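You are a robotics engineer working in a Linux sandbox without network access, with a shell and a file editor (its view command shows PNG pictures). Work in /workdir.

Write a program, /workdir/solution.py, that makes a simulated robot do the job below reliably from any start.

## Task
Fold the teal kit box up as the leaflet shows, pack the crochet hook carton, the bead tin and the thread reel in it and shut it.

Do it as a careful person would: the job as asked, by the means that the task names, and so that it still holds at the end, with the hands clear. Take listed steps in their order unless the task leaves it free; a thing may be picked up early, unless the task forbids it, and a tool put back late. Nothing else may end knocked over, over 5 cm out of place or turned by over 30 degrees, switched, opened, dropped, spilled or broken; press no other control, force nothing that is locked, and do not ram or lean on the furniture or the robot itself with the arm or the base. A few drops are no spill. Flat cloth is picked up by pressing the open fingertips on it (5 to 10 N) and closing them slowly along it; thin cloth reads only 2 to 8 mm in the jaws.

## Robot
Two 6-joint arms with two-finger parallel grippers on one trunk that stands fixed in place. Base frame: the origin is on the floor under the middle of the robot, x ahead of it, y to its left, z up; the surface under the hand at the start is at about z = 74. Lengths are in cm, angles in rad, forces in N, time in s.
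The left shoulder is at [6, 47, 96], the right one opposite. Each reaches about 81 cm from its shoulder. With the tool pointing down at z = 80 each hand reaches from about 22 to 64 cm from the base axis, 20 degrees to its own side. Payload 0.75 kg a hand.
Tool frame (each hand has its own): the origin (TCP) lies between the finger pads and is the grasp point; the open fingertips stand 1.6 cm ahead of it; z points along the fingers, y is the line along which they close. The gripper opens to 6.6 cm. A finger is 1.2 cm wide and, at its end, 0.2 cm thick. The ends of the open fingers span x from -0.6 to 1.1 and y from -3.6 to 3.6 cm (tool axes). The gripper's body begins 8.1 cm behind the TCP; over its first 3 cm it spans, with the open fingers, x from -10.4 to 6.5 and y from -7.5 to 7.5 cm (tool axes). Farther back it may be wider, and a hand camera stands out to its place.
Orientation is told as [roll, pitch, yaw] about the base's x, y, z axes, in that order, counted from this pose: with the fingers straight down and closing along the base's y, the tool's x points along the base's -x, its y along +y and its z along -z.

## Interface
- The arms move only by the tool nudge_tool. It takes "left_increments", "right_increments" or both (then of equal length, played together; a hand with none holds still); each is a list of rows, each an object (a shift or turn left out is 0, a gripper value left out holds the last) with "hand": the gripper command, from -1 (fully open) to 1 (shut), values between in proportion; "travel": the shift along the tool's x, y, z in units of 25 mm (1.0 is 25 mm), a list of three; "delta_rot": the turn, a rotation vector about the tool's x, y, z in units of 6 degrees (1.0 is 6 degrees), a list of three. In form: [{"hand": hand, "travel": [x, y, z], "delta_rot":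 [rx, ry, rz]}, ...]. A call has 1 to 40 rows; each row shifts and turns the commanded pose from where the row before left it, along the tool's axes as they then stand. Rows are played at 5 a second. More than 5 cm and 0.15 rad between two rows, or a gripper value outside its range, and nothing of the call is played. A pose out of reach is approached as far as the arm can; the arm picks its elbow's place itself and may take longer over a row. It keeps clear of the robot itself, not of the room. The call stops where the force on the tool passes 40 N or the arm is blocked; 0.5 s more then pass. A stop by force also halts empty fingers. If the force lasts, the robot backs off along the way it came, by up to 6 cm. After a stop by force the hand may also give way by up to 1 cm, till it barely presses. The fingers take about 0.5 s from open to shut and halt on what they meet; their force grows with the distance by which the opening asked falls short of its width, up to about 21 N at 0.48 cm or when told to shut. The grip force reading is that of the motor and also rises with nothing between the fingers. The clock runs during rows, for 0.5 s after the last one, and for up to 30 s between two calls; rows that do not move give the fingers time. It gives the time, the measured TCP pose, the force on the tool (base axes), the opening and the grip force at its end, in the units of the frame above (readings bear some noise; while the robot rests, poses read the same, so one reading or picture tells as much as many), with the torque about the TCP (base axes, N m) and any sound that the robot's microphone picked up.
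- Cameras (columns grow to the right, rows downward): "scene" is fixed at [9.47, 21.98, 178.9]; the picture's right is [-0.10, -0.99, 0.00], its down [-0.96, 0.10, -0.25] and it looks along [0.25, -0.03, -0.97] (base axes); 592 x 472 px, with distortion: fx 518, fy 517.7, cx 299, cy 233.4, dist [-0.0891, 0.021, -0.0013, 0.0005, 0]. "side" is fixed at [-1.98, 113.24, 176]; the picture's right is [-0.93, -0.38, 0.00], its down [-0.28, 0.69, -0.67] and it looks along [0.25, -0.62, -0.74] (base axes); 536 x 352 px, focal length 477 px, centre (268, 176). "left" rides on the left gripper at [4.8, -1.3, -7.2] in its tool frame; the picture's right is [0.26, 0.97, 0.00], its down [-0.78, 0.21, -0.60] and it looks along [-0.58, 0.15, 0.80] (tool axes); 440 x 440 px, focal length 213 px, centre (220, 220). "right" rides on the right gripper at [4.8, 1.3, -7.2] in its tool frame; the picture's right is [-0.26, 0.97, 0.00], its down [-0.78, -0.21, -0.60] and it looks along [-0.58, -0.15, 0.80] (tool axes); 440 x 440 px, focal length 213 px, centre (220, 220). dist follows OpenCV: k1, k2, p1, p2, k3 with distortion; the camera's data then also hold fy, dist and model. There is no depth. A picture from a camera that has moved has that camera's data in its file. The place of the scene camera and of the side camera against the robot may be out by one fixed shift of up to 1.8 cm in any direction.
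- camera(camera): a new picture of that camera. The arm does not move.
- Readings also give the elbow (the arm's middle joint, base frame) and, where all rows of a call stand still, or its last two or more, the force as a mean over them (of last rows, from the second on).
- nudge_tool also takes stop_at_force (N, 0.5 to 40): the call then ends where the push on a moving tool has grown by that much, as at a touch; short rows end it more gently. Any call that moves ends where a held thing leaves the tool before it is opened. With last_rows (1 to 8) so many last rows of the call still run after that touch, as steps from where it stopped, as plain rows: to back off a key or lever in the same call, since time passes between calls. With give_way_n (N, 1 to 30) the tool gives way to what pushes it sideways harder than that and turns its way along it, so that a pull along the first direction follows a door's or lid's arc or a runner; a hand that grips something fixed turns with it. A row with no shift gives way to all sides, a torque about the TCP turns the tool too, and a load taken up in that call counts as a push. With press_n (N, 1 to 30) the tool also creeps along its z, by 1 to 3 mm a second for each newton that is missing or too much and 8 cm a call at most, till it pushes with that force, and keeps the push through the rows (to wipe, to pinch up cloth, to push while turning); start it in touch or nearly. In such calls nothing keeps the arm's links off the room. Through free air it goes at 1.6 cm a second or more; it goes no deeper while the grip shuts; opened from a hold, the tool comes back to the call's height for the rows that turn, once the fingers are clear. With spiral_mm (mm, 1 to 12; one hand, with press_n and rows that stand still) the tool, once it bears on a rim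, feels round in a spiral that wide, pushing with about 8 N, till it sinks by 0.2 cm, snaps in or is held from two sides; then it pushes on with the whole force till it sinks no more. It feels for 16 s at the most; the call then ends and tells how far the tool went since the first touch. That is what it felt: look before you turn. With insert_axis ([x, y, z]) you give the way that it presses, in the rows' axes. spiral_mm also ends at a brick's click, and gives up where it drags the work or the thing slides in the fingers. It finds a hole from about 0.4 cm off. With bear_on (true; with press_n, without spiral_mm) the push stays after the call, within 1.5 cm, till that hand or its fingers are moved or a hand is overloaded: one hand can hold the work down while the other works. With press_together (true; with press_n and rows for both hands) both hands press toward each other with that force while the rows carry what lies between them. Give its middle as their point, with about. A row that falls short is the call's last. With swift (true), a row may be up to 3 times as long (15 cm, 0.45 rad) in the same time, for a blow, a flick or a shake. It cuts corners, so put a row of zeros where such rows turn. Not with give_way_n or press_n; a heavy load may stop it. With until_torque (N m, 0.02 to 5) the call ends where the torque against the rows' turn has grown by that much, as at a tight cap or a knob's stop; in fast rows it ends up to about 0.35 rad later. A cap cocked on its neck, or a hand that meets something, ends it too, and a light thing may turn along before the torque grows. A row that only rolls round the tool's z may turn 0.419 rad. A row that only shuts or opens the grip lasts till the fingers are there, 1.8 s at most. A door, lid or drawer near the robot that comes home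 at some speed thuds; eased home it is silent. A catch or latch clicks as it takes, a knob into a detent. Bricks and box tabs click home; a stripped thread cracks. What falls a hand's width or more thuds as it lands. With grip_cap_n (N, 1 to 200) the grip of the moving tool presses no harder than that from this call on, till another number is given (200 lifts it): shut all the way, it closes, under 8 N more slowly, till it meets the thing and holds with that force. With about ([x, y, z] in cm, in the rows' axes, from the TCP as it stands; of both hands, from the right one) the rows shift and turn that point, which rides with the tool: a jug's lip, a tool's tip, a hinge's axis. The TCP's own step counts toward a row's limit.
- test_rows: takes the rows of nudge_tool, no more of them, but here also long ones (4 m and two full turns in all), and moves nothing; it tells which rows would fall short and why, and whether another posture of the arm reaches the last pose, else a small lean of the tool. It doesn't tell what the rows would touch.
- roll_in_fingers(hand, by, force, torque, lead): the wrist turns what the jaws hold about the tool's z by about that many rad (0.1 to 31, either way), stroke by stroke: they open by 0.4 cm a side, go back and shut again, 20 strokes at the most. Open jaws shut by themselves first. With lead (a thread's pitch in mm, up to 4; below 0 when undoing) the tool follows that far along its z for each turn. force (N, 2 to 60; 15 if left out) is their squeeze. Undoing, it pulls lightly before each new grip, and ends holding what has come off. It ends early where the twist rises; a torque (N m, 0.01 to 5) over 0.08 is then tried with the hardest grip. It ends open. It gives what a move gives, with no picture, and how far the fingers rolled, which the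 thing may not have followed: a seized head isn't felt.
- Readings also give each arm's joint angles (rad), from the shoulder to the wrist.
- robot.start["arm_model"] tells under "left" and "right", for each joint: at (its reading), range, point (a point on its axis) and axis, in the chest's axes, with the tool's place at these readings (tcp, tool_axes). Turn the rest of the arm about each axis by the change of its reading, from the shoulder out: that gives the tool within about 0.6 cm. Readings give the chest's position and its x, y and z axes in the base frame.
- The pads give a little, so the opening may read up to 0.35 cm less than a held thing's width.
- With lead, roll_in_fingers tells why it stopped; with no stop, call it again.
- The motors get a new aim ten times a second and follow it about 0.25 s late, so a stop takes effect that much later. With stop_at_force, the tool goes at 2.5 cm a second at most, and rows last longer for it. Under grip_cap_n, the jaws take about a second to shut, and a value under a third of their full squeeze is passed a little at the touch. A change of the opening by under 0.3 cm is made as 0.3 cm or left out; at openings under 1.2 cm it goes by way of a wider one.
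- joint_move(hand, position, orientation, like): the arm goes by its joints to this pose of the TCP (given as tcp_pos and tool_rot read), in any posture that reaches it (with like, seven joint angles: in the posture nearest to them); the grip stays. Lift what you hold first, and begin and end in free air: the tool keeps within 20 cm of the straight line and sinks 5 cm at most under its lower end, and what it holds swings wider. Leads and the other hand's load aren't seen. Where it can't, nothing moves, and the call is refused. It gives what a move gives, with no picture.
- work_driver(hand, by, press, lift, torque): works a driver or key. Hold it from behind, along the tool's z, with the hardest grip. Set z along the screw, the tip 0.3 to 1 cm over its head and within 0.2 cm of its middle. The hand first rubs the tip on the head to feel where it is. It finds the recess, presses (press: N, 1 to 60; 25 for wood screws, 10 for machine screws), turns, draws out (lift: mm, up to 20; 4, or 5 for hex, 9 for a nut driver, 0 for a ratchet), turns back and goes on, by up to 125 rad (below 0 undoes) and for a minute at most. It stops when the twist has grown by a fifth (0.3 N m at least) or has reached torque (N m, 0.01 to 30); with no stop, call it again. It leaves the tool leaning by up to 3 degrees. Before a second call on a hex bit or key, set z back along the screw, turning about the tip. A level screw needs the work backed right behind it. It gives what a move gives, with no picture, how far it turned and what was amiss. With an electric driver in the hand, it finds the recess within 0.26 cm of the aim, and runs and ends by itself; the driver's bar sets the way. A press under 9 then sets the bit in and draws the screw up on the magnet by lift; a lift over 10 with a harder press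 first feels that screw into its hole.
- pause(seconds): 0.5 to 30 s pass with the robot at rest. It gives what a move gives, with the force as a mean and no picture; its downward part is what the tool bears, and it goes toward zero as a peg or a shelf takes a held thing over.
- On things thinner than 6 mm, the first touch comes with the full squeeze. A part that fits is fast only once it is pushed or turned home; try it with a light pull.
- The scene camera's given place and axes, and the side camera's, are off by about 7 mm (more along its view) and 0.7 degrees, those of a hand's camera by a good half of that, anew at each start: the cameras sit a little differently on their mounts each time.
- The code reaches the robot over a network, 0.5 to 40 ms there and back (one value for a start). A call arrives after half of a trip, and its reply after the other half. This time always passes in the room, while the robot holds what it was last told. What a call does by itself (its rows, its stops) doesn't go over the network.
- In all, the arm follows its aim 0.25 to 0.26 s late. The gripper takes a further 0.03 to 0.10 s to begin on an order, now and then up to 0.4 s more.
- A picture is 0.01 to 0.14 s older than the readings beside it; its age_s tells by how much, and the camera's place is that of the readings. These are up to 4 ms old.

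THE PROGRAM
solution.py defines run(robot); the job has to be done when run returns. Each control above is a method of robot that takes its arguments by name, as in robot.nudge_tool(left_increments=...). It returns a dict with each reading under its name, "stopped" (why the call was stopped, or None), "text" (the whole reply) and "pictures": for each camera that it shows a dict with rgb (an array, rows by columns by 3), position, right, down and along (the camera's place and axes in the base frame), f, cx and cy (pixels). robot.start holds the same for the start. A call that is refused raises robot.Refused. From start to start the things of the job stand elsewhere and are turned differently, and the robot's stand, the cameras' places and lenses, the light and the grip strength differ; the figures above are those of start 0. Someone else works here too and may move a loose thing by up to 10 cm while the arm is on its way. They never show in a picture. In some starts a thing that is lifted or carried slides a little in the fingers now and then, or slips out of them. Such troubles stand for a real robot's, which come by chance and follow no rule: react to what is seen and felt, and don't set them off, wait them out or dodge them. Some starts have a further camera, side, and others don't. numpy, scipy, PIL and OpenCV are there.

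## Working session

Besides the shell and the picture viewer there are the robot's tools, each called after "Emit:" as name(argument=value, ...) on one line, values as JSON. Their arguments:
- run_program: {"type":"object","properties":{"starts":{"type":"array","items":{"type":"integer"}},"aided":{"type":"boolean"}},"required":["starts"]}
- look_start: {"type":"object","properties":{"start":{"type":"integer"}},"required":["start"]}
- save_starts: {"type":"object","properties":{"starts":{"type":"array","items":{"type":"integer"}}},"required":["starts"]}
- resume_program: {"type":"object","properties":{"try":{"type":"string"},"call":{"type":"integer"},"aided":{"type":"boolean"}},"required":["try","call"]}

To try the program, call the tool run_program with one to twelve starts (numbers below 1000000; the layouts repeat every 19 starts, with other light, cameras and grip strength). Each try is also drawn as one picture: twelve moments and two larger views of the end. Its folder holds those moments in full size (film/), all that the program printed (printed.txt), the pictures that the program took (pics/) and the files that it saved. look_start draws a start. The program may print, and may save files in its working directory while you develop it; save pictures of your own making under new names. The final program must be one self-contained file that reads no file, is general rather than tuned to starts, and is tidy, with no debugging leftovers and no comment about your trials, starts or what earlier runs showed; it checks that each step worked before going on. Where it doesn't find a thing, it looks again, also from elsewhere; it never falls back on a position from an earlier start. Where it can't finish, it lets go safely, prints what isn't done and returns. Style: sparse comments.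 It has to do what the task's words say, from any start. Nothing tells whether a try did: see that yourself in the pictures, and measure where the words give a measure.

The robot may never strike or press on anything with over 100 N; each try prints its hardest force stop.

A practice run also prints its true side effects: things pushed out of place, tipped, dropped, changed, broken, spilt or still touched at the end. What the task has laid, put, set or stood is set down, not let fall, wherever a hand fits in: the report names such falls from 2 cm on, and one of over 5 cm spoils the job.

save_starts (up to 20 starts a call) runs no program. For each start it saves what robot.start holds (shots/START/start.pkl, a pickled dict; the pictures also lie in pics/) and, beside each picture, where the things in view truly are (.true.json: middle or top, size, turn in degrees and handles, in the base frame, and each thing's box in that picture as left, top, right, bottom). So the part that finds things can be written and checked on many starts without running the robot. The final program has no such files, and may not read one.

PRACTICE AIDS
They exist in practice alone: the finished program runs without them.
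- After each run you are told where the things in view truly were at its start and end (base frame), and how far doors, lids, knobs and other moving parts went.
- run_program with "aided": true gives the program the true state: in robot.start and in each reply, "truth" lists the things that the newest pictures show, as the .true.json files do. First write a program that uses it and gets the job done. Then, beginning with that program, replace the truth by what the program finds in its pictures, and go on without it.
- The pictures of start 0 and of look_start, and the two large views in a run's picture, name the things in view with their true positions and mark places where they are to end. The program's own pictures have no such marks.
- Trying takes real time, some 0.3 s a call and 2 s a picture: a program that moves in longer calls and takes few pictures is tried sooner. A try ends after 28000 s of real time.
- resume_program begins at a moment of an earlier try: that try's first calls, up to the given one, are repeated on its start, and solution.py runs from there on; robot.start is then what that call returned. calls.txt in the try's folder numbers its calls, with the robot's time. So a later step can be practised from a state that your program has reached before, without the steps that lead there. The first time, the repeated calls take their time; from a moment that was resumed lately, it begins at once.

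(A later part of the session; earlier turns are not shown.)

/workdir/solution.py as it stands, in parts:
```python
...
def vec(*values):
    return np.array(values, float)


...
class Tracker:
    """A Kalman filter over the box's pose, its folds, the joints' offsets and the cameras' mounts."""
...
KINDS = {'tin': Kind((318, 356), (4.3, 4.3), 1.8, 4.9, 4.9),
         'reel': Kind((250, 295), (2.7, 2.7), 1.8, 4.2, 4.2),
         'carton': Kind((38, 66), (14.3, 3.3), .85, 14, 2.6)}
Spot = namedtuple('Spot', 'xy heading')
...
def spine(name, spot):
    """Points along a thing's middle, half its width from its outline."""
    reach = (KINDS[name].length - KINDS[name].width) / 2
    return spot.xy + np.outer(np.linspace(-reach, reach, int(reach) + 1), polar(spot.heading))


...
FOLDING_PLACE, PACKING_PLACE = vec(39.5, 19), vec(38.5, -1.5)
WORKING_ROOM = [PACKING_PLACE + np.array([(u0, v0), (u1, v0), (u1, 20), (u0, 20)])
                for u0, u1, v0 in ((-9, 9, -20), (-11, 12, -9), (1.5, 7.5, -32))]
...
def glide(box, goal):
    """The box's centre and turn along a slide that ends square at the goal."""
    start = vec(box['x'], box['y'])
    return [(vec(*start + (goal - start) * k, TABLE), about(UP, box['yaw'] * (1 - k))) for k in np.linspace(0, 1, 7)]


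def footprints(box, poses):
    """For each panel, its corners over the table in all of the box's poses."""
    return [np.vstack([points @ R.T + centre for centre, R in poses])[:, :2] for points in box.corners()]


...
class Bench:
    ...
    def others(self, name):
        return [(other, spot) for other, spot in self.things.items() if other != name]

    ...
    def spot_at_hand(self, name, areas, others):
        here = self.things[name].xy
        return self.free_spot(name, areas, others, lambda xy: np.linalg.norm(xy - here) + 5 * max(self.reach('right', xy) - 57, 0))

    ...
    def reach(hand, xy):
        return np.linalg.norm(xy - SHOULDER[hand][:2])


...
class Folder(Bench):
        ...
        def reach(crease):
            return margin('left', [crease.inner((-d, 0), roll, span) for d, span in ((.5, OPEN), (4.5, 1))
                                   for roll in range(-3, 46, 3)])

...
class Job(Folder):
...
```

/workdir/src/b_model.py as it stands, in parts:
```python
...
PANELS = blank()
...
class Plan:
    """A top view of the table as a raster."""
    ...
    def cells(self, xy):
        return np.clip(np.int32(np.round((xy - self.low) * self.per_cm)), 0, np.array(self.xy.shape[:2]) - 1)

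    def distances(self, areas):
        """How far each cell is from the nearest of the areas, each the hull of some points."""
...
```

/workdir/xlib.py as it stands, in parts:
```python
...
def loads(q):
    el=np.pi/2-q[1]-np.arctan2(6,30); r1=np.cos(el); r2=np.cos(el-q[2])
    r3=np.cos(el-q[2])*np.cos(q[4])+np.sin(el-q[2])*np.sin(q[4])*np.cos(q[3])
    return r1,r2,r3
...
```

```bash
cd /workdir && cat src/f_bench.py
```

```text
# ---------------------------------------------------------------- finding and moving things on the bench

FOLDING_PLACE, PACKING_PLACE = vec(39.5, 19), vec(38.5, -1.5)
WORKING_ROOM = [PACKING_PLACE + np.array([(u0, v0), (u1, v0), (u1, 20), (u0, 20)])
                for u0, u1, v0 in ((-9, 9, -20), (-11, 12, -9), (1.5, 7.5, -32))]
END = {-1: 'near', 1: 'far'}


def glide(box, goal):
    """The box's centre and turn along a slide that ends square at the goal."""
    start = vec(box['x'], box['y'])
    return [(vec(*start + (goal - start) * k, TABLE), about(UP, box['yaw'] * (1 - k))) for k in np.linspace(0, 1, 7)]


def footprints(box, poses):
    """For each panel, its corners over the table in all of the box's poses."""
    return [np.vstack([points @ R.T + centre for centre, R in poses])[:, :2] for points in box.corners()]


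def survey_poses(hand, box, count=7):
    """Poses that show the blank from many sides, the most upright one first."""
    random, poses = np.random.RandomState(1), []
    for _ in range(6000):
        tip = vec(*random.uniform((30, box['y'] - 24, TABLE + 9), (46, box['y'] + 22, TABLE + 16)))
        pose = tip_at(tip, leaning(hand, tip, *random.uniform((0, -170, -110), (50, 170, 110))), OPEN)
        sight = unit(box.point(0, 0) - pose.p - pose.R @ vec(4.8, 0, -7.2))
        in_view = sight @ pose.R @ vec(-.5, 0, .87) > .87 and sight[2] < -.5
        if in_view and 28 < (pose.p - 9 * pose.R[:, 2])[0] < 45 and margin(hand, [pose]) > .8:
            poses.append(pose)
            if len(poses) == 80:
                break
    if len(poses) < count:
        raise Failure(f'the {hand} hand cannot get a view of the blank')
    joints = np.array([inverse(hand, pose.p, pose.R) for pose in poses]) * (2, 2, 2, 1, 1.5, .5)
    chosen = [int(np.argmin([pose.R[2, 2] + .1 * abs(q[5]) for pose, q in zip(poses, joints)]))]
    while len(chosen) < count:
        chosen.append(int(np.linalg.norm(joints[:, None] - joints[chosen], axis=2).min(1).argmax()))
    return [poses[k] for k in chosen]


def viewpoints(hand, spot, distance):
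    for lean, spin, bearing in ((5, 0, 0), (20, 70, -40), (20, -70, 40), (25, 0, 0), (35, 60, 20), (35, -60, -20), (45, 0, 0)):
        R = leaning(hand, spot, lean, spin, bearing)
        pose = tip_at(spot - distance * R[:, 2], R, OPEN)
        if margin(hand, [pose]) > 0 and pose.p[0] > 25:
            yield pose


class Bench:
    """Keeps track of the box and the things, and moves them about."""

    def __init__(self, robot):
        self.box = Tracker()
        self.hands = Hands(robot, self.box)
        self.things = {}
        for hand in SHOULDER:
            data, pose = robot.start['pictures'][hand], self.hands.read(hand)
            axes = np.array([data['right'], data['down'], data['along']])
            self.box.mounts[hand] = pose.R.T @ (data['position'] - pose.p), axes @ pose.R

    def stow_both(self):
        for hand in SHOULDER:
            self.hands.stow(hand)

    def calibrate(self):
        """Finds the flat blank and learns from many views of it how each arm and camera errs."""
        box, hands = self.box, self.hands
        self.stow_both()
        box.restart(FOLDING_PLACE)
        scene = hands.picture('scene')
        box.search(scene, range(-80, 81, 4))
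        if not box.observe(scene):
            raise Setback('the flat blank cannot be seen')
        for hand in SHOULDER:
            pictures = []
            for pose in survey_poses(hand, box):
                hands.travel(hand, pose, height=14)
                pictures.append(hands.picture(hand))
            hands.stow(hand)
            box.fit_fingertips(hand, pictures)
            fingers = np.uint8(np.median([picture.known for picture in pictures], 0) < .5)
            hands.clear[hand] = np.float32(1 - fingers)
            for picture in pictures:
                picture.known *= hands.clear[hand]
            if sum(box.observe(picture) for picture in pictures) < len(pictures) - 1:
                raise Setback('the views of the blank do not agree')
        for camera in ('scene', *SHOULDER):
            box.settle(camera)

    def watch(self, y=None):
        """Posts the right hand in front of the box, clear of the left, for its camera to look on."""
        point = vec(38, (self.box['y'] if y is None else y) - 35, TABLE + 16)
        poses = [tip_at(point, about(UP, 90) @ frame(vec(sin(lean), 0, -cos(lean)), vec(0, 1, 0)), OPEN) for lean in (50, 40, 30)]
        self.hands.park('right', next((pose for pose in poses if margin('right', [pose]) > 0), poses[-1]))

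    def look(self, *hands, guesses=()):
        """Measures the box with the scene camera and these hands' cameras, from where they are.

        Each guess gives angles and spreads for some folds; the one that fits best holds.
        """
        box, pictures = self.box, [self.hands.picture(camera) for camera in ('scene', *hands)]
        for picture in pictures:
            picture.hide([(vec(*xy, TABLE + 1), KINDS[name].width / 2 + .5)
                          for name, spot in self.things.items() for xy in spine(name, spot)], *box.eye(picture))
        for doubtful in (False, True):
            fits = []
            for guess in guesses or [{}]:
                box.guess(guess)
                trial = deepcopy(box)
                if doubtful:
                    trial.doubt()
                if trial.observe(*pictures):
                    fits.append(trial)
            if fits:
                best = min(fits, key=lambda fit: fit.cost)
                box.state, box.P = best.state, best.P
                return True
        return False

    def inspect(self, hand, u, v, *others, folds=(), guesses=()):
        """Measures the box from over (u, v) till the folds are known; looks for it afresh if it has moved."""
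        box = self.box
        for _ in range(2):
            for pose in list(viewpoints(hand, box.point(u, v, 2), max(18, box.height() + 3)))[:3]:
                self.hands.travel(hand, pose)
                if self.look(hand, *others, guesses=guesses) and all(box.spread(name) < 4.5 for name in folds):
                    return
            self.stow_both()
            box.search(self.hands.picture('scene'), range(-40, 41, 4))
            self.look(guesses=guesses)
        raise Setback('the box does not look as it should')

    def check(self, hands, u, v, *folds, guesses=()):
        """Measures the box after it was handled, and moves the first of the hands for that only if need be."""
        self.box.jostle()
        seen = self.look(*hands, guesses=guesses)
        if not seen or any(self.box.spread(name) > 4 for name in folds):
            self.inspect(hands[0], u, v, *hands[1:], folds=folds, guesses=() if seen else guesses)

    def let_up(self, hand, by=8):
        touch = self.hands.aim[hand]._replace(force=np.zeros(3))
        self.hands.move(hand, touch, shifted(touch, by * UP))

    def drag_blank(self, goal):
        """Draws the flat blank to a place under both fingertips."""
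        box, hands = self.box, self.hands
        point = box.point(-1, 4, CARD)
        touch = tip_at(point, leaning('left', point, 12), OPEN)
        pressing = touch._replace(force=-14 * UP)
        hands.travel('left', shifted(touch, 1.2 * UP))
        hands.move('left', touch, pressing, shifted(pressing, vec(*goal, TABLE) - box.point(0, 0)), step=1)
        self.let_up('left')
        box.guess({'x': (goal[0], 3), 'y': (goal[1], 3), 'yaw': (box['yaw'], 6)})
        self.check(('left', 'right'), 0, 0)

    def slide_box(self, goal, within=.8):
        """Takes the box by a standing side, slides it to a place and squares it."""
        box, hands = self.box, self.hands
        end = -1 if box['near side'] > 60 else 1
        for _ in range(4):
            if np.linalg.norm((box['x'], box['y']) - goal) < within and abs(box['yaw']) < 3 * within:
                return
            self.watch(min(box['y'], goal[1]))

            def way(pitch):
                return [Crease('left', centre + R @ vec(8.6 * end, 4, 0), R @ vec(end, 0, 0), pitch, sign).middle((0, 3.5), 0)
                        for centre, R in glide(box, goal)]

            sign = Crease('left', box.point(8.6 * end, 4), box.direction(end, 0)).sign
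            path = way(next((pitch for pitch in (0, 10, 20) if margin('left', way(pitch)) > 0), 30))
            pinch = shifted(path[0], box.direction(4.4 * end * cos(box[END[end] + ' side']), 0, -.2))
            hands.travel('left', shifted(pinch, 3.7 * UP)._replace(gap=4))
            hands.move('left', pinch)
            hands.move('left', pinch._replace(gap=0))
            hands.move('left', *path, step=1.5, turn=3.5)
            free = path[-1]._replace(gap=OPEN)
            hands.move('left', free, free, free, shifted(free, 6 * UP))
            box.guess({'x': (goal[0], 1.5), 'y': (goal[1], 1.5), 'yaw': (0, 5)})
            box.loosen(END[end] + ' side', 3)
            self.check(('left', 'right'), 0, 3)
        raise Setback('the box does not slide to its place')

    def note_things(self, picture, names=KINDS, misfit=.3):
        """Takes down where a picture shows the things. Returns the names of those it shows."""
        shown = set()
        for name in names:
            before = self.things[name].xy if name in self.things else PACKING_PLACE
            seen = [(m + np.linalg.norm(spot.xy - before) / 150, spot)
                    for m, spot in sightings(name, picture, self.box.eye(picture)) if m < misfit]
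            if seen:
                self.things[name] = min(seen, key=lambda sighting: sighting[0])[1]
                shown.add(name)
        return shown

    def find_things(self, names=KINDS):
        """Looks over the table, from more places if need be, till all the things named are seen."""
        self.stow_both()
        missing = set(names) - self.note_things(self.hands.picture('scene'), names, .35)
        for hand, x, y in (('right', 42, -12), ('right', 50, -24), ('right', 34, -26), ('right', 38, 2), ('left', 46, 8)):
            for pose in list(viewpoints(hand, vec(x, y, TABLE), 24))[:bool(missing)]:
                self.hands.stow('left' if hand == 'right' else 'right')
                self.hands.travel(hand, pose, height=16)
                missing -= self.note_things(self.hands.picture(hand), missing)
        if missing:
            raise Setback(f'the {" and the ".join(missing)} cannot be seen')

    def look_closely(self, hand, name):
        for attempt in range(2):
            for pose in list(viewpoints(hand, vec(*self.things[name].xy, TABLE + 1), 12))[:3]:
                before = self.things[name].xy
                self.hands.travel(hand, pose)
                if self.note_things(self.hands.picture(hand), [name], .2):
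                    if np.linalg.norm(self.things[name].xy - before) < 4:
                        return
                    break
            else:
                self.find_things([name])
        raise Setback(f'the {name} cannot be seen from close by')

    def others(self, name):
        return [(other, spot) for other, spot in self.things.items() if other != name]

    def grip(self, hand, name, there):
        return grips(hand, name, self.things[name], there, Relief(self.box, self.others(name)))

    def carry(self, hand, name, there, in_box=False):
        """Takes a thing where it is seen to be and sets it down at a spot."""
        hands, width = self.hands, KINDS[name].width
        hands.stow('left' if hand == 'right' else 'right')
        self.look_closely(hand, name)
        here = self.things[name]
        score, taking, setting = self.grip(hand, name, there)
        if score < -5:
            raise Setback(f'the {hand} hand cannot take the {name}')
        over = 7.2 if self.box['near side'] > 20 and (in_box or here.xy[1] > self.box['y'] - 15) else 3.5
        grasp = tip_at(vec(*here.xy, TABLE + .55), taking, min(OPEN, width + 2))
        hands.travel(hand, shifted(grasp, 3 * UP))
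        hands.move(hand, grasp, step=1)
        hands.move(hand, grasp._replace(gap=0), cap=12)
        grasp = grasp._replace(gap=None)
        put = tip_at(vec(*there.xy, hands.tip(hand)[2] + CARD * in_box - .1), setting)
        lifted, above = shifted(grasp, over * UP), shifted(put, over * UP)
        held = abs(hands.gap(hand) - width + .1) < .45
        held = held and hands.move(hand, lifted, *swing(hand, lifted, above), *[shifted(put, 2.5 * UP)] * 2, turn=7, tries=1)
        if held and hands.gap(hand) > width - .7:
            hands.trim(hand)
            hands.move(hand, put, step=.8)
            self.things[name] = there
        else:
            held = False
        end = hands.aim[hand]._replace(gap=min(OPEN, max(hands.gap(hand), width) + 1))
        hands.move(hand, end, cap=200)
        hands.move(hand, shifted(end, max(0, TABLE + 9 - end.p[2]) * UP), step=1.5)
        if not held:
            raise Setback(f'the {name} did not stay in the grip')

    def free_spot(self, name, areas, others, cost):
        """The cheapest spot on the table that is clear of the areas and of the other things, or None."""
        plan, radius = Plan(), KINDS[name].width / 2
        distances, options = plan.distances(areas), []
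        for xy in Plan((34, -28), (59, 0), 1).xy.reshape(-1, 2):
            for heading in (0, 90) if name == 'carton' else (0,):
                points = spine(name, Spot(xy, heading))
                if (points > (33.5, -28.5)).all() and (points[:, 0] < np.where(points[:, 1] < -14, 58.5, 52)).all():
                    space = min(distances[tuple(plan.cells(points).T)].min() - 1,
                                *[room(points, *other) - 3 for other in others], 9) - radius
                    options.append((cost(xy) - 30 * min(space - .5, 0), space, Spot(xy, heading)))
        _, space, spot = min(options, key=lambda option: option[0])
        return spot if space > -.5 else None

    def spot_at_hand(self, name, areas, others):
        here = self.things[name].xy
        return self.free_spot(name, areas, others, lambda xy: np.linalg.norm(xy - here) + 5 * max(self.reach('right', xy) - 57, 0))

    def clear_way(self, goal):
        """Sets aside what lies where the box is to slide, where the hands are to work, or too far for the right hand."""
        box, plan = self.box, Plan()
        poses = glide(box, goal)
        areas = footprints(box, poses) + WORKING_ROOM
        if box['near side'] < 10:
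            areas += footprints(box, [(centre, poses[0][1]) for centre, _ in poses])
        distances, wanted = plan.distances(areas), {}

        def claims(name):
            return [(other, spot) for other, spot in wanted.items() if other != name and spot]

        def in_way(name, farthest):
            points = spine(name, self.things[name])
            space = min([distances[tuple(plan.cells(points).T)].min() - .3] + [room(points, *claim) - 3 for claim in claims(name)])
            return space < KINDS[name].width / 2 or self.reach('right', self.things[name].xy) > farthest

        self.find_things()
        for name in ('carton', 'tin', 'reel') * 4:
            others = self.others(name) + claims(name)
            if self.reach('right', self.things[name].xy) > 66.5:
                spot = self.free_spot(name, footprints(box, poses[:1]), others,
                                      lambda xy: max(self.reach(hand, xy) for hand in SHOULDER))
                if spot:
                    self.carry('left', name, spot)
            spot = in_way(name, 61) and self.spot_at_hand(name, areas, others)
            if spot:
                self.carry('right', name, spot)
                wanted.pop(name, None)
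            elif not wanted and in_way(name, 66.5):
                wanted[name] = self.spot_at_hand(name, areas, [])
        if any(in_way(name, 66.5) for name in KINDS):
            raise Setback('there is no room to set the things aside')

    @staticmethod
    def reach(hand, xy):
        return np.linalg.norm(xy - SHOULDER[hand][:2])
```

```bash
cd /workdir && awk '/== 1 /,/== 2 /' runs/064_start52/trace.txt | grep -v "  \. " | cut -c1-200 | head -30; echo ...; awk '/== 4/,0' runs/064_start52/trace.txt | grep -v "  \. " | cut -c1-200 | head -40
```

```text
 36 == 1 make room
 36 find_things
 37   THINGS s tin [26.5 -6.1] h45 [-0.2 -0.1] reel [49.4 -8.4] h90 [-0.2 -0.1] carton [ 45.3 -18.6] h8 [-0.1 -0.1]
 37 carry right carton Spot(xy=array([ 51., -21.]), heading=90)
 39   THINGS r carton [ 45.8 -18.3] h8 [0.4 0.2]
 46 carry right tin Spot(xy=array([ 34., -26.]), heading=0)
 48   THINGS r tin [26.8 -5.9] h180 [0.1 0.1]
 55 carry right reel Spot(xy=array([ 58., -24.]), heading=0)
 57   THINGS r reel [49.6 -8.2] h90 [-0.   0.1]
 64 -- calls 28  box [34.4, 15.1, 74.1] 21.0 t0
 64 == 2 fold the sides
...
211 == 4 make room in front
211 find_things
214   THINGS s tin [ 33.4 -26.3] h22 [-0.2 -0.1] reel [ 57.8 -24.6] h18 [-0.2 -0.2] carton [ 50.6 -21.4] h90 [-0.  -0.2]
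216 find_things
217   THINGS s tin [ 33.4 -26.3] h180 [-0.2 -0.1] reel [ 57.8 -24.6] h117 [-0.2 -0.2] carton [ 50.6 -21.4] h90 [-0.  -0.2]
219 find_things
220   THINGS s tin [ 33.4 -26.3] h22 [-0.2 -0.1] reel [ 57.8 -24.6] h18 [-0.2 -0.2] carton [ 50.6 -21.4] h90 [-0.  -0.2]
222 find_things
223   THINGS s tin [ 33.4 -26.3] h180 [-0.2 -0.1] reel [ 57.8 -24.6] h117 [-0.2 -0.2] carton [ 50.6 -21.4] h90 [-0.  -0.2]
225 find_things
226   THINGS s tin [ 33.4 -26.3] h180 [-0.2 -0.1] reel [ 57.8 -24.6] h117 [-0.2 -0.2] carton [ 50.6 -21.4] h90 [-0.  -0.2]
226 -- calls 15 t=1 iw=73 ns=90 nfe=-29 nbe=-29 fs=89 ffe=-28 fbe=-28 box [40.9, 20.2, 74.1] -7.0 t0
```

```bash
cd /workdir && cat src/d_items.py; cat mock.py | head -70
```

```text
# ---------------------------------------------------------------- the things to pack

# hues and size of the coloured part seen from above, its height, and the thing's length and width
Kind = namedtuple('Kind', 'hues size level length width')
KINDS = {'tin': Kind((318, 356), (4.3, 4.3), 1.8, 4.9, 4.9),
         'reel': Kind((250, 295), (2.7, 2.7), 1.8, 4.2, 4.2),
         'carton': Kind((38, 66), (14.3, 3.3), .85, 14, 2.6)}
Spot = namedtuple('Spot', 'xy heading')


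def sightings(name, picture, eye):
    """Patches of the thing's colour and size that stand out from their ground, as (misfit, spot), best first."""
    kind, plan, found = KINDS[name], Plan((14, -46), (76, 60), 6), []
    hsv = cv2.cvtColor(np.float32(cv2.GaussianBlur(picture.rgb, (0, 0), .6)), cv2.COLOR_RGB2HSV)

    def coloured(least, slack):
        image = cv2.inRange(hsv, (kind.hues[0] - slack, least, 35), (kind.hues[1] + slack, 1, 255))
        return np.uint8(plan.of(picture, image, *eye, kind.level) > 127)

    for least, bridged in ((.23, 7), (.38, 7), (.23, 1), (.3, 3)):
        faint, patches = coloured(.65 * least, 10), cv2.morphologyEx(coloured(least, 0), cv2.MORPH_CLOSE, disc(bridged))
        for contour in cv2.findContours(patches, cv2.RETR_EXTERNAL, cv2.CHAIN_APPROX_NONE)[0]:
            points = np.float32(contour[:, 0, ::-1] / plan.per_cm + plan.low)
            middle, sides, heading = cv2.minAreaRect(points)
            if min(sides) < 1.2 or cv2.contourArea(points) < .55 * np.prod(sides):
                continue
            misfit = np.hypot(*np.log((np.sort(sides)[::-1] + .2) / kind.size) * (1, .4 if name == 'carton' else 1))
            rim, inside = (cv2.drawContours(np.zeros_like(faint), [contour], 0, 1, width) for width in (20, -1))
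            if misfit < .45 and faint[(rim > 0) & (cv2.dilate(inside, disc(11)) == 0)].mean() < .35:
                found.append((misfit, Spot(vec(*middle), heading + 90 * (sides[1] > sides[0]))))
    return sorted(found, key=lambda sighting: sighting[0])


def spine(name, spot):
    """Points along a thing's middle, half its width from its outline."""
    reach = (KINDS[name].length - KINDS[name].width) / 2
    return spot.xy + np.outer(np.linspace(-reach, reach, int(reach) + 1), polar(spot.heading))


def room(points, name, spot):
    """The least distance from points on the table to a thing."""
    return np.linalg.norm(points[:, None] - spine(name, spot), axis=2).min() - KINDS[name].width / 2


def grip_axes(heading, tilt):
    """Tool axes with level jaws that close across the heading."""
    return about(UP, heading) @ frame(vec(sin(tilt), 0, -cos(tilt)), vec(0, 1, 0))


def hand_points(gap):
    """Points on the outside of the fingers and on the underside of the gripper, in tool axes."""
    points = [(.25 + a * wide, side * (gap / 2 + b * thick), z) for side in (-1, 1) for a in (-1, 0, 1) for b in (0, 1)
              for z, wide, thick in ((1.6, .6, .2), (0, 1.2, .9), (-1.6, 1.8, 1.6), (-3.4, 2.5, 2.3))]
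    for xs, ys, z in (((-2.8, 2.3), (-7.7, -4, 0, 4, 7.7), -7), ((-10.5, -8, -5.5), (-2.3, 0, 2.3), -9.6), ((4.4, 6.6), (-2.3, 0, 2.3), -6.4)):
        points += [(x, y, z) for x in xs for y in ys]
    return np.array(points)


class Relief(Plan):
    """How high the box, the other things and the robot's platform stand, with a narrow and with a wide berth."""

    def __init__(self, box, others):
        super().__init__(per_cm=4)
        heights = np.float32(25 * (self.xy[..., 0] < 19.3))
        shapes = [(box.point(0, 0)[:2] + corners[:, :2] @ about(UP, box['yaw'])[:2, :2].T, corners[:, 2].max(), .3)
                  for corners in box.corners() if corners[:, 2].max() > 1]
        shapes += [(spine(name, spot)[[0, -1]], 1.9, KINDS[name].width) for name, spot in others]
        for points, height, width in sorted(shapes, key=lambda shape: shape[1]):
            cells = self.cells(points)[:, ::-1].copy()
            cv2.fillConvexPoly(heights, cells, height)
            cv2.polylines(heights, [cells], True, height, int(width * self.per_cm))
        self.layers = [cv2.dilate(heights, disc(size)) for size in (3, 9)]

    def crowding(self, points):
        cells, h = tuple(self.cells(points[:, :2]).T), points[:, 2] - TABLE
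        return sum(weight * ((layer[cells] > 0) & (h < layer[cells] + more)).any()
                   for layer, more, weight in zip(self.layers, (0, .8), (1.5, .4)))


def grips(hand, name, here, there, relief):
    """How well a hand can take a thing here and set it down there, and its axes for both."""
    def rate(spot, R):
        ways = [tip_at(vec(*spot.xy, TABLE + h), R) for h in (.5, 7)]
        points = ways[0].p + hand_points(KINDS[name].width + (1.7 if spot is here else 1)) @ R.T
        return min(margin(hand, ways), .5) - relief.crowding(points) + .05 * R[:, 0] @ unit((SHOULDER[hand] - ways[0].p) * FLAT)

    def best(spot, tilt):
        headings = spot.heading + np.arange(0, 360, 180 if name == 'carton' else 22.5)
        return max(((rate(spot, R), R) for R in (grip_axes(h, tilt) for h in headings)), key=lambda pair: pair[0])

    options = []
    for tilt in (0, 10, -10, 20, -20, 30, -30, 40):
        taking, setting = best(here, tilt), best(there, tilt)
        options.append((taking[0] + setting[0] - 1 - .008 * abs(tilt), taking[1], setting[1]))
    return max(options, key=lambda option: option[0])
"""Kinematic dry run of solution.py: perfect arms, folds follow a script. python3 mock.py START.."""
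import sys,runpy,pickle,numpy as np,data
from scipy.spatial import cKDTree
from dry import hull,BODY
from xlib import R_of,rpy_of,rv2R,A,SH
S={-d['run']:d for d in data.shots() if d['cam']=='scene'}
for k in map(int,sys.argv[1:]):
    g=runpy.run_path('solution.py')['run'].__globals__; s=S[k]['s']; T=S[k]['T']
    g['friction_band']=lambda q:(np.zeros(6),np.zeros(6)); g['wind_up']=lambda *a:np.zeros(6)
    class M:
        class Refused(Exception): pass
        def __init__(m):
            m.start=dict(S[k]['r']); m.p={a:(np.array(m.start[a+'_tcp_pos']),R_of(m.start[a+'_tool_rot'])) for a in SH}; m.g={a:6.6 for a in SH}; m.t=0; m.block=0; m.times={}
        def nudge_tool(m,left_increments=None,right_increments=None,**kw):
            rows={'left':left_increments,'right':right_increments}; n=max(len(v or []) for v in rows.values()); dm=zm=99; xm=-99
            assert not(left_increments and right_increments) or len(left_increments)==len(right_increments)
            for i in range(n):
                for a,v in rows.items():
                    if not v: continue
                    r=v[i]; p,R=m.p[a]; m.p[a]=(p+R@A(*r['travel'])*2.5,R@rv2R(A(*r['delta_rot'])*np.radians(6)))
                    if 'hand' in r: m.g[a]=max((1-r['hand'])*3.3,m.block)
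                H={a:hull(a,*m.p[a],m.g[a]) for a in SH}
                if np.linalg.norm(m.p['left'][0]-m.p['right'][0])<40: dm=min(dm,cKDTree(H['left']).query(H['right'],distance_upper_bound=8)[0].min())
                zm=min(zm,min((BODY[a]@m.p[a][1].T+m.p[a][0])[:,2].min() for a in SH)-74)
                h=H['left']; h=h[np.abs(h[:,1]-s['y']-7)<23]
                if len(h): xm=max(xm,(h[:,0]-.27*(h[:,2]-74)).max()-LEAF)
            m.t+=n*.2+.5; sp=g['SPY']
            if dm<3.3: print('[%d %s clear %.1f]'%(sp.n,sp.tag,dm),end='')
            if zm<.6: print('[%d %s low %.1f]'%(sp.n,sp.tag,zm),end='')
            if xm>0: print('[%d %s leaflet %.1f]'%(sp.n,sp.tag,xm),end='')
            r=dict(stopped=None,text='time_s',heard='')
            for a in SH: r.update({a+'_tcp_pos':list(m.p[a][0]),a+'_tool_rot':list(rpy_of(m.p[a][1])),a+'_finger_gap':m.g[a],a+'_gripper_force':0,a+'_elbow':[10,0,130],a+'_contact_force':[0,0,0]})
            return r
        def camera(m,camera): return dict(pictures={camera:S[k]['r']['pictures'][camera]},text='')
        def pause(m,seconds): return m.nudge_tool([{'travel':[0,0,0],'delta_rot':[0,0,0]}])
    LEAF=max(55,(np.vstack([p.outline for p in g['PANELS'].values()])@rv2R([0,0,np.radians(s['yaw'])])[:2,:2].T)[:,0].max()+s['x']+2)
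    import os; rs=np.random.RandomState(k+100*int(os.environ.get('SEED',0))); JIT={n:rs.uniform(-1,1,2)*float(os.environ.get('JIT',0)) for n in ('tin','reel','carton')}
    m=M(); Tr=g['Tracker']; B=g['Bench']; F=g['Folder']
    def search(t,*a):
        for n in ('x','y','yaw'): t.expect(n,s[n],.1)
    def observe(t,*a):
        for n in g['FOLDS']: t.expect(n,86 if 'ear' in n and t[n]==65 else 92 if n=='lid' and t[n]==80 else t[n],.1)
        return True
    g['Hands'].trim=lambda *a:0
    Tr.search=search; Tr.observe=observe; Tr.fit_fingertips=lambda *a:0
    def note(b,p,names=g['KINDS'],*a):
        for n,mm in (('tin','bead tin'),('reel','thread reel'),('carton','crochet hook carton')): b.things.setdefault(n,g['Spot'](A(*T[mm]['centre'][:2])+JIT[n],T[mm]['yaw']))
        return set(names)
    B.note_things=note
    def wrap(c,name,before=None,after=None):
        f=getattr(c,name)
        def w(self,*a,**kw):
            before and before(self,*a); r=f(self,*a,**kw); after and after(self,*a); return r
        setattr(c,name,w)
    wrap(B,'carry',lambda b,h,n,*a:setattr(m,'block',g['KINDS'][n].width-.1),lambda b,*a:setattr(m,'block',0))
    wrap(F,'lever_up',after=lambda b,n,*a:b.box.expect(n,b.box[n]+(8 if b.box[n]<25 else 25),1))
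    wrap(F,'overbend',after=lambda b,n,*a:b.box.expect(n,85,1))
    F.skim=lambda b,c,p,r,f:-1.3
    oldgrips=g['grips']
    def grips(h,n,a,b,r):
        o=oldgrips(h,n,a,b,r); print('%s%s(%.0f %.0f)>(%.0f %.0f)s%.1ft%.0f '%(h[0],n[0],*a.xy,*b.xy,o[0],np.degrees(np.arccos(-o[1][2,2]))),end='') if b.xy[1]<-8 or h=='left' or o[0]<-.6 else 0; return o
    g['grips']=grips
    wrap(F,'roll_front_over',lambda *a:setattr(m,'block',.55),lambda *a:setattr(m,'block',0))
    wrap(F,'press_home',after=lambda b,*a:setattr(b.hands,'heard','click'))
    wrap(g['Job'],'attempt',after=lambda b,st:m.times.update({st.__name__:round(m.t)}))
    print('== start',k); g['run'](m)
```

```bash
cd /workdir && cat src/e_hands.py
```

```text
# ---------------------------------------------------------------- moving the arms

def tool_axes(angles):
    return Rotation.from_euler('xyz', angles).as_matrix() @ np.diag([-1.0, 1, -1])


def pieces(start, end, step, turn):
    return int(np.ceil(max(1e-3, np.linalg.norm(end.p - start.p) / step, np.linalg.norm(end.force - start.force) / 4,
                           np.degrees(np.linalg.norm(turn_of(start.R.T @ end.R))) / turn) - 1e-6))


def blend(start, end, share):
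    return Way(start.p + (end.p - start.p) * share, start.R @ turned(turn_of(start.R.T @ end.R) * share),
               start.gap if end.gap is None else end.gap, start.force + (end.force - start.force) * share)


def in_steps(starts, ways, step, turn):
    """Cuts the hands' ways into equally many short steps."""
    paths = {hand: [starts[hand]] for hand in ways}
    for k in range(max(map(len, ways.values()))):
        legs = {hand: (paths[hand][-1], way[min(k, len(way) - 1)]) for hand, way in ways.items()}
        n = max(pieces(*leg, step, turn) for leg in legs.values())
        for hand, leg in legs.items():
            paths[hand] += [blend(*leg, (i + 1) / n) for i in range(n)]
    return {hand: path[1:] for hand, path in paths.items()}


def row(start, end):
    values = {'travel': (start.R.T @ (end.p - start.p) / 2.5).tolist(),
              'delta_rot': (np.degrees(turn_of(start.R.T @ end.R)) / 6).tolist()}
    return values if end.gap is None else {**values, 'hand': float(np.clip(1 - 2 * end.gap / OPEN, -1, 1))}


def raised(hand, way, height):
    """The waypoint lifted to a height over the table and drawn in to where the arm reaches."""
    p = vec(*way.p[:2], max(way.p[2], TABLE + height))
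    while np.linalg.norm(p - TOOL * way.R[:, 2] - SHOULDER[hand]) > 58:
        p = p + .5 * unit((SHOULDER[hand] - p + TOOL * way.R[:, 2]) * FLAT)
    return Way(p, way.R, way.gap)


def swing(hand, start, end):
    """A straight way on which the wrist turns joint by joint, so never through a limit."""
    first, last = inverse(hand, start.p, start.R), inverse(hand, end.p, end.R)
    if first is None or last is None:
        raise Setback(f'a place is beyond the {hand} arm')
    shares = np.linspace(0, 1, int(np.abs(last - first).max() / .3) + 2)[1:-1]
    way = [Way(start.p + (end.p - start.p) * k, forward(hand, first + (last - first) * k)[1], end.gap) for k in shares]
    return [raised(hand, pose, 0) for pose in way] + [end]


def arm_balls(pose, elbow, hand):
    """Balls that cover an arm, as (centre, radius)."""
    gripper = [(.3, y, z, r) for y, z, r in ((-3.6, .3, 1.8), (0, 0, 2), (3.6, .3, 1.8), (-4, -3.5, 2.9), (0, -4, 3), (4, -3.5, 2.9),
                                           (-5.8, -8, 3.3), (0, -8.5, 5), (5.8, -8, 3.3), (0, -13, 5.2), (0, -17, 5.2))]
    balls = [(pose.p + pose.R @ ball[:3], ball[3]) for ball in gripper + [(-7.5, 0, -11.5, 4.5), (5, 0, -8, 3.2)]]
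    links = np.vstack([np.linspace(pose.p - TOOL * pose.R[:, 2], elbow, 8), np.linspace(elbow, SHOULDER[hand], 6)])
    return balls + list(zip(links, np.linspace(5, 8, len(links))))


class Hands:
    """Moves the hands through true poses, allowing for the joints' offsets, friction and give."""

    def __init__(self, robot, tracker):
        self.robot, self.tracker, self.reading = robot, tracker, robot.start
        self.command, self.aim, self.load, self.lag = {}, {}, {}, {}
        self.pressing, self.clear, self.heard = {}, {}, ''
        for hand in SHOULDER:
            self.resync(hand)

    def read(self, hand):
        return Way(vec(*self.reading[hand + '_tcp_pos']), tool_axes(self.reading[hand + '_tool_rot']))

    def joints(self, hand):
        return inverse(hand, *self.read(hand)[:2])

    def pose(self, hand):
        return Way(*forward(hand, self.joints(hand) + self.tracker.offsets(hand)))

    def tip(self, hand, y=0.0, x=.25):
        pose = self.pose(hand)
        return pose.p + pose.R @ vec(x, y, 1.6)

    def gap(self, hand):
        return self.reading[hand + '_finger_gap']

    def resync(self, hand):
        self.command[hand], self.aim[hand] = self.read(hand), self.pose(hand)
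        self.load[hand], self.lag[hand] = self.joints(hand), np.zeros(6)

    def trim(self, hand):
        """Corrects the record of the command, which every stop upsets, by where the free hand has come to rest."""
        pose, aim, command = self.pose(hand), self.aim[hand], self.command[hand]
        self.command[hand] = Way(command.p + pose.p - aim.p, pose.R @ aim.R.T @ command.R)

    def commanded(self, hand, way):
        """The pose to command next so that the hand arrives at a waypoint."""
        q = inverse(hand, way.p, way.R)
        if q is None or q[1] > 1.23 or not .1 < q[4] < 2.2 or abs(q[5]) > 3.05:
            raise Setback(f'a place is beyond the {hand} arm')
        q = q - self.tracker.offsets(hand)
        load = q + wind_up(hand, q, way.force)
        self.lag[hand] = np.clip(self.lag[hand] - 8 * wrap(load - self.load[hand]), *friction_band(q))
        self.load[hand] = load
        return Way(*forward(hand, load - self.lag[hand]), way.gap)

    def play(self, paths, options):
        """Plays the steps. Returns the number of the step at which the robot stopped, or None."""
        rows, owners, commands = {hand: [] for hand in paths}, [], dict(self.command)
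        for k in range(len(next(iter(paths.values())))):
            aims = {hand: [self.commanded(hand, path[k])] for hand, path in paths.items()}
            for hand, steps in in_steps(commands, aims, 4.9, 8.3).items():
                rows[hand] += [row(a, b) for a, b in zip([commands[hand]] + steps, steps)]
                commands[hand] = steps[-1]._replace(gap=None)
            owners += [k] * len(steps)
        for first in range(0, len(owners), 40):
            calls = {hand + '_increments': its[first:first + 40] for hand, its in rows.items()}
            self.reading = self.robot.nudge_tool(**calls, **options)
            text = self.reading['text']
            self.heard += ' '.join(re.findall(r'heard: (.*)', text))
            stop = re.search(r'stopped in row (\d+)', text) or re.search(r'out of reach.*?row (\d+)', text)
            if stop or self.reading['stopped']:
                for hand in SHOULDER if self.reading['stopped'] else paths:
                    self.resync(hand)
                return owners[min(first + int(stop[1] if stop else 1), len(owners)) - 1]
        self.command = commands
        self.aim.update({hand: path[-1]._replace(gap=None) for hand, path in paths.items()})
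        return None

    def go(self, ways, step=2.0, turn=4.6, cap=None, tries=3):
        """Moves each hand along its way, and takes the way up again after a stop. Returns whether it got to the end."""
        options = {} if cap is None else {'grip_cap_n': cap}
        for hand, way in ways.items():
            self.pressing.pop(hand, None)
            if way[-1].force.any():
                self.pressing[hand] = way[-1]
        for _ in range(tries):
            slack = {hand: [way] for hand, way in self.pressing.items() if not self.aim[hand].force.any()}
            paths = in_steps(self.aim, {**slack, **ways}, step, turn)
            stop = self.play(paths, options)
            if stop is None:
                return True
            ways, options = {hand: paths[hand][stop:] for hand in ways}, {}
        return False

    def move(self, hand, *way, **options):
        return self.go({hand: way}, **options)

    def approach(self, hand, *way, cap=None, tries=2):
        """Moves quickly through free air."""
        if not self.move(hand, *way, way[-1], step=4, turn=7.4, cap=cap, tries=tries):
            raise Setback(f'the {hand} arm was held up')
        self.trim(hand)

    def travel(self, hand, *way, height=8):
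        """Goes to a way's start over the top of everything on the table, and then along it."""
        height = max(height, self.tracker.height() + 4.5)
        start, end = raised(hand, self.aim[hand], height), raised(hand, way[0], height)
        self.approach(hand, start, *swing(hand, start, end), *way, cap=200)

    def park(self, hand, pose):
        if pieces(self.aim[hand], pose, 2.5, 8) > 1 or self.gap(hand) < OPEN - .5:
            self.travel(hand, pose, height=14)

    def stow(self, hand):
        p = SHOULDER[hand] * (0, .95, 0) + vec(29, 0, 98)
        self.park(hand, Way(p, leaning(hand, p, 0), OPEN))

    def picture(self, camera):
        data = self.robot.camera(camera=camera)['pictures'][camera]
        picture = Picture(camera, data, self.joints(camera) if camera in SHOULDER else None)
        for hand in SHOULDER:
            if hand != camera:
                picture.hide(arm_balls(self.pose(hand), vec(*self.reading[hand + '_elbow']), hand), *self.tracker.eye(picture))
            elif self.gap(hand) > OPEN - .5:
                picture.known *= self.clear.get(hand, 1)
        return picture


class Crease:
    """A fold line as one hand works on it. Places are (out, h): across the line and up from the table."""

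    def __init__(self, hand, origin, outward, pitch=0, sign=None):
        self.hand, self.origin, self.outward, self.pitch = hand, origin, outward, pitch
        along = cross(UP, outward)
        self.along = along * np.sign(along @ (SHOULDER[hand] - origin))
        self.sign = sign or np.sign(cross(UP, origin - SHOULDER[hand]) @ outward)
        self.corner = .25 if not pitch else .8 if self.axes(0)[2, 0] < 0 else -.3

    def axes(self, roll):
        """Tool axes with the jaws across the line and the hand rolled inward."""
        body = cos(self.pitch) * (UP * cos(roll) - self.outward * sin(roll)) + sin(self.pitch) * self.along
        return frame(-body, self.sign * (self.outward * cos(roll) + UP * sin(roll)))

    def middle(self, place, roll, gap=None, force=(0, 0), y=0.0):
        return tip_at(self.origin + self.outward * place[0] + UP * place[1], self.axes(roll), gap,
                      self.outward * force[0] + UP * force[1], self.sign * y, self.corner)

    def inner(self, place, roll, span, force=(0, 0), squeeze=0.0):
        return self.middle(place, roll, span - squeeze, force, -span / 2)

    def outer(self, place, roll, span):
        return self.middle(place, roll, span, y=span / 2)

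    def tip(self, hands, side):
        """Where the inner (-1) or the outer (1) fingertip is."""
        offset = hands.tip(self.hand, side * self.sign * hands.gap(self.hand) / 2, self.corner) - self.origin
        return vec(offset @ self.outward, offset[2])

    def roll(self, hands):
        return np.degrees(np.arcsin(self.sign * hands.pose(self.hand).R[2, 1]))
```

```bash
cd /workdir && cat > t_cw.py <<'EOF'
import runpy,pickle,numpy as np,sys
g=runpy.run_path('solution.py')['run'].__globals__
globals().update(g)
n,blob=pickle.load(open('runs/064_start52/marks.pkl','rb'))[4]
B=Tracker(); B.state,B.P,B.mounts,things,*_=pickle.loads(blob)
job=Job.__new__(Job); job.box=B; job.things={'tin':Spot(vec(33.4,-26.3),0),'reel':Spot(vec(57.8,-24.6),0),'carton':Spot(vec(50.6,-21.4),90)}
box,plan=B,Plan(); poses=glide(box,PACKING_PLACE); areas=footprints(box,poses)+WORKING_ROOM
for name in KINDS:
    pts=spine(name,job.things[name])
    print(name,job.reach('right',job.things[name].xy).round(1),[(k,round(plan.distances([a])[tuple(plan.cells(pts).T)].min(),1)) for k,a in zip(list(PANELS)+['w0','w1','w2'],areas) if plan.distances([a])[tuple(plan.cells(pts).T)].min()<4])
    print('  spot',job.spot_at_hand(name,areas,job.others(name)),job.spot_at_hand(name,areas,[]))
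EOF
python3 t_cw.py 2>&1 | head -20; sed -n 1,200p src/b_model.py | grep -n "class Plan" -A32 | head -60
```

```text
tin 34.3 []
  spot Spot(xy=array([ 34., -26.]), heading=0) Spot(xy=array([ 34., -26.]), heading=0)
reel 56.4 []
  spot Spot(xy=array([ 58., -25.]), heading=0) Spot(xy=array([ 58., -25.]), heading=0)
carton 51.4 [('front', np.float32(3.5)), ('top', np.float32(3.5)), ('inner', np.float32(3.6)), ('far front ear', np.float32(0.7)), ('w0', np.float32(3.0))]
  spot None Spot(xy=array([ 53., -21.]), heading=90)
166:class Plan:
167-    """A top view of the table as a raster."""
168-
169-    def __init__(self, low=(10, -55), high=(80, 80), per_cm=2):
170-        self.low, self.per_cm = vec(*low), per_cm
171-        self.xy = np.stack(np.meshgrid(*[np.arange(a, b, 1 / per_cm) for a, b in zip(low, high)], indexing='ij'), -1)
172-
173-    def of(self, picture, image, place, axes, height=0.0):
174-        points = (np.dstack([self.xy, np.full(self.xy.shape[:2], TABLE + height)]) - place) @ axes.T
175-        uv = np.float32(np.where(points[..., 2:] > 1, picture.pixels(points), -9))
176-        return cv2.remap(image, uv[..., 0], uv[..., 1], cv2.INTER_LINEAR)
177-
178-    def cells(self, xy):
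179-        return np.clip(np.int32(np.round((xy - self.low) * self.per_cm)), 0, np.array(self.xy.shape[:2]) - 1)
180-
181-    def distances(self, areas):
182-        """How far each cell is from the nearest of the areas, each the hull of some points."""
183-        free = np.ones(self.xy.shape[:2], np.uint8)
184-        for area in areas:
185-            cv2.fillConvexPoly(free, cv2.convexHull(self.cells(area)[:, ::-1].copy()), 0)
186-        return cv2.distanceTransform(free, cv2.DIST_L2, 5) / self.per_cm
187-
188-
```

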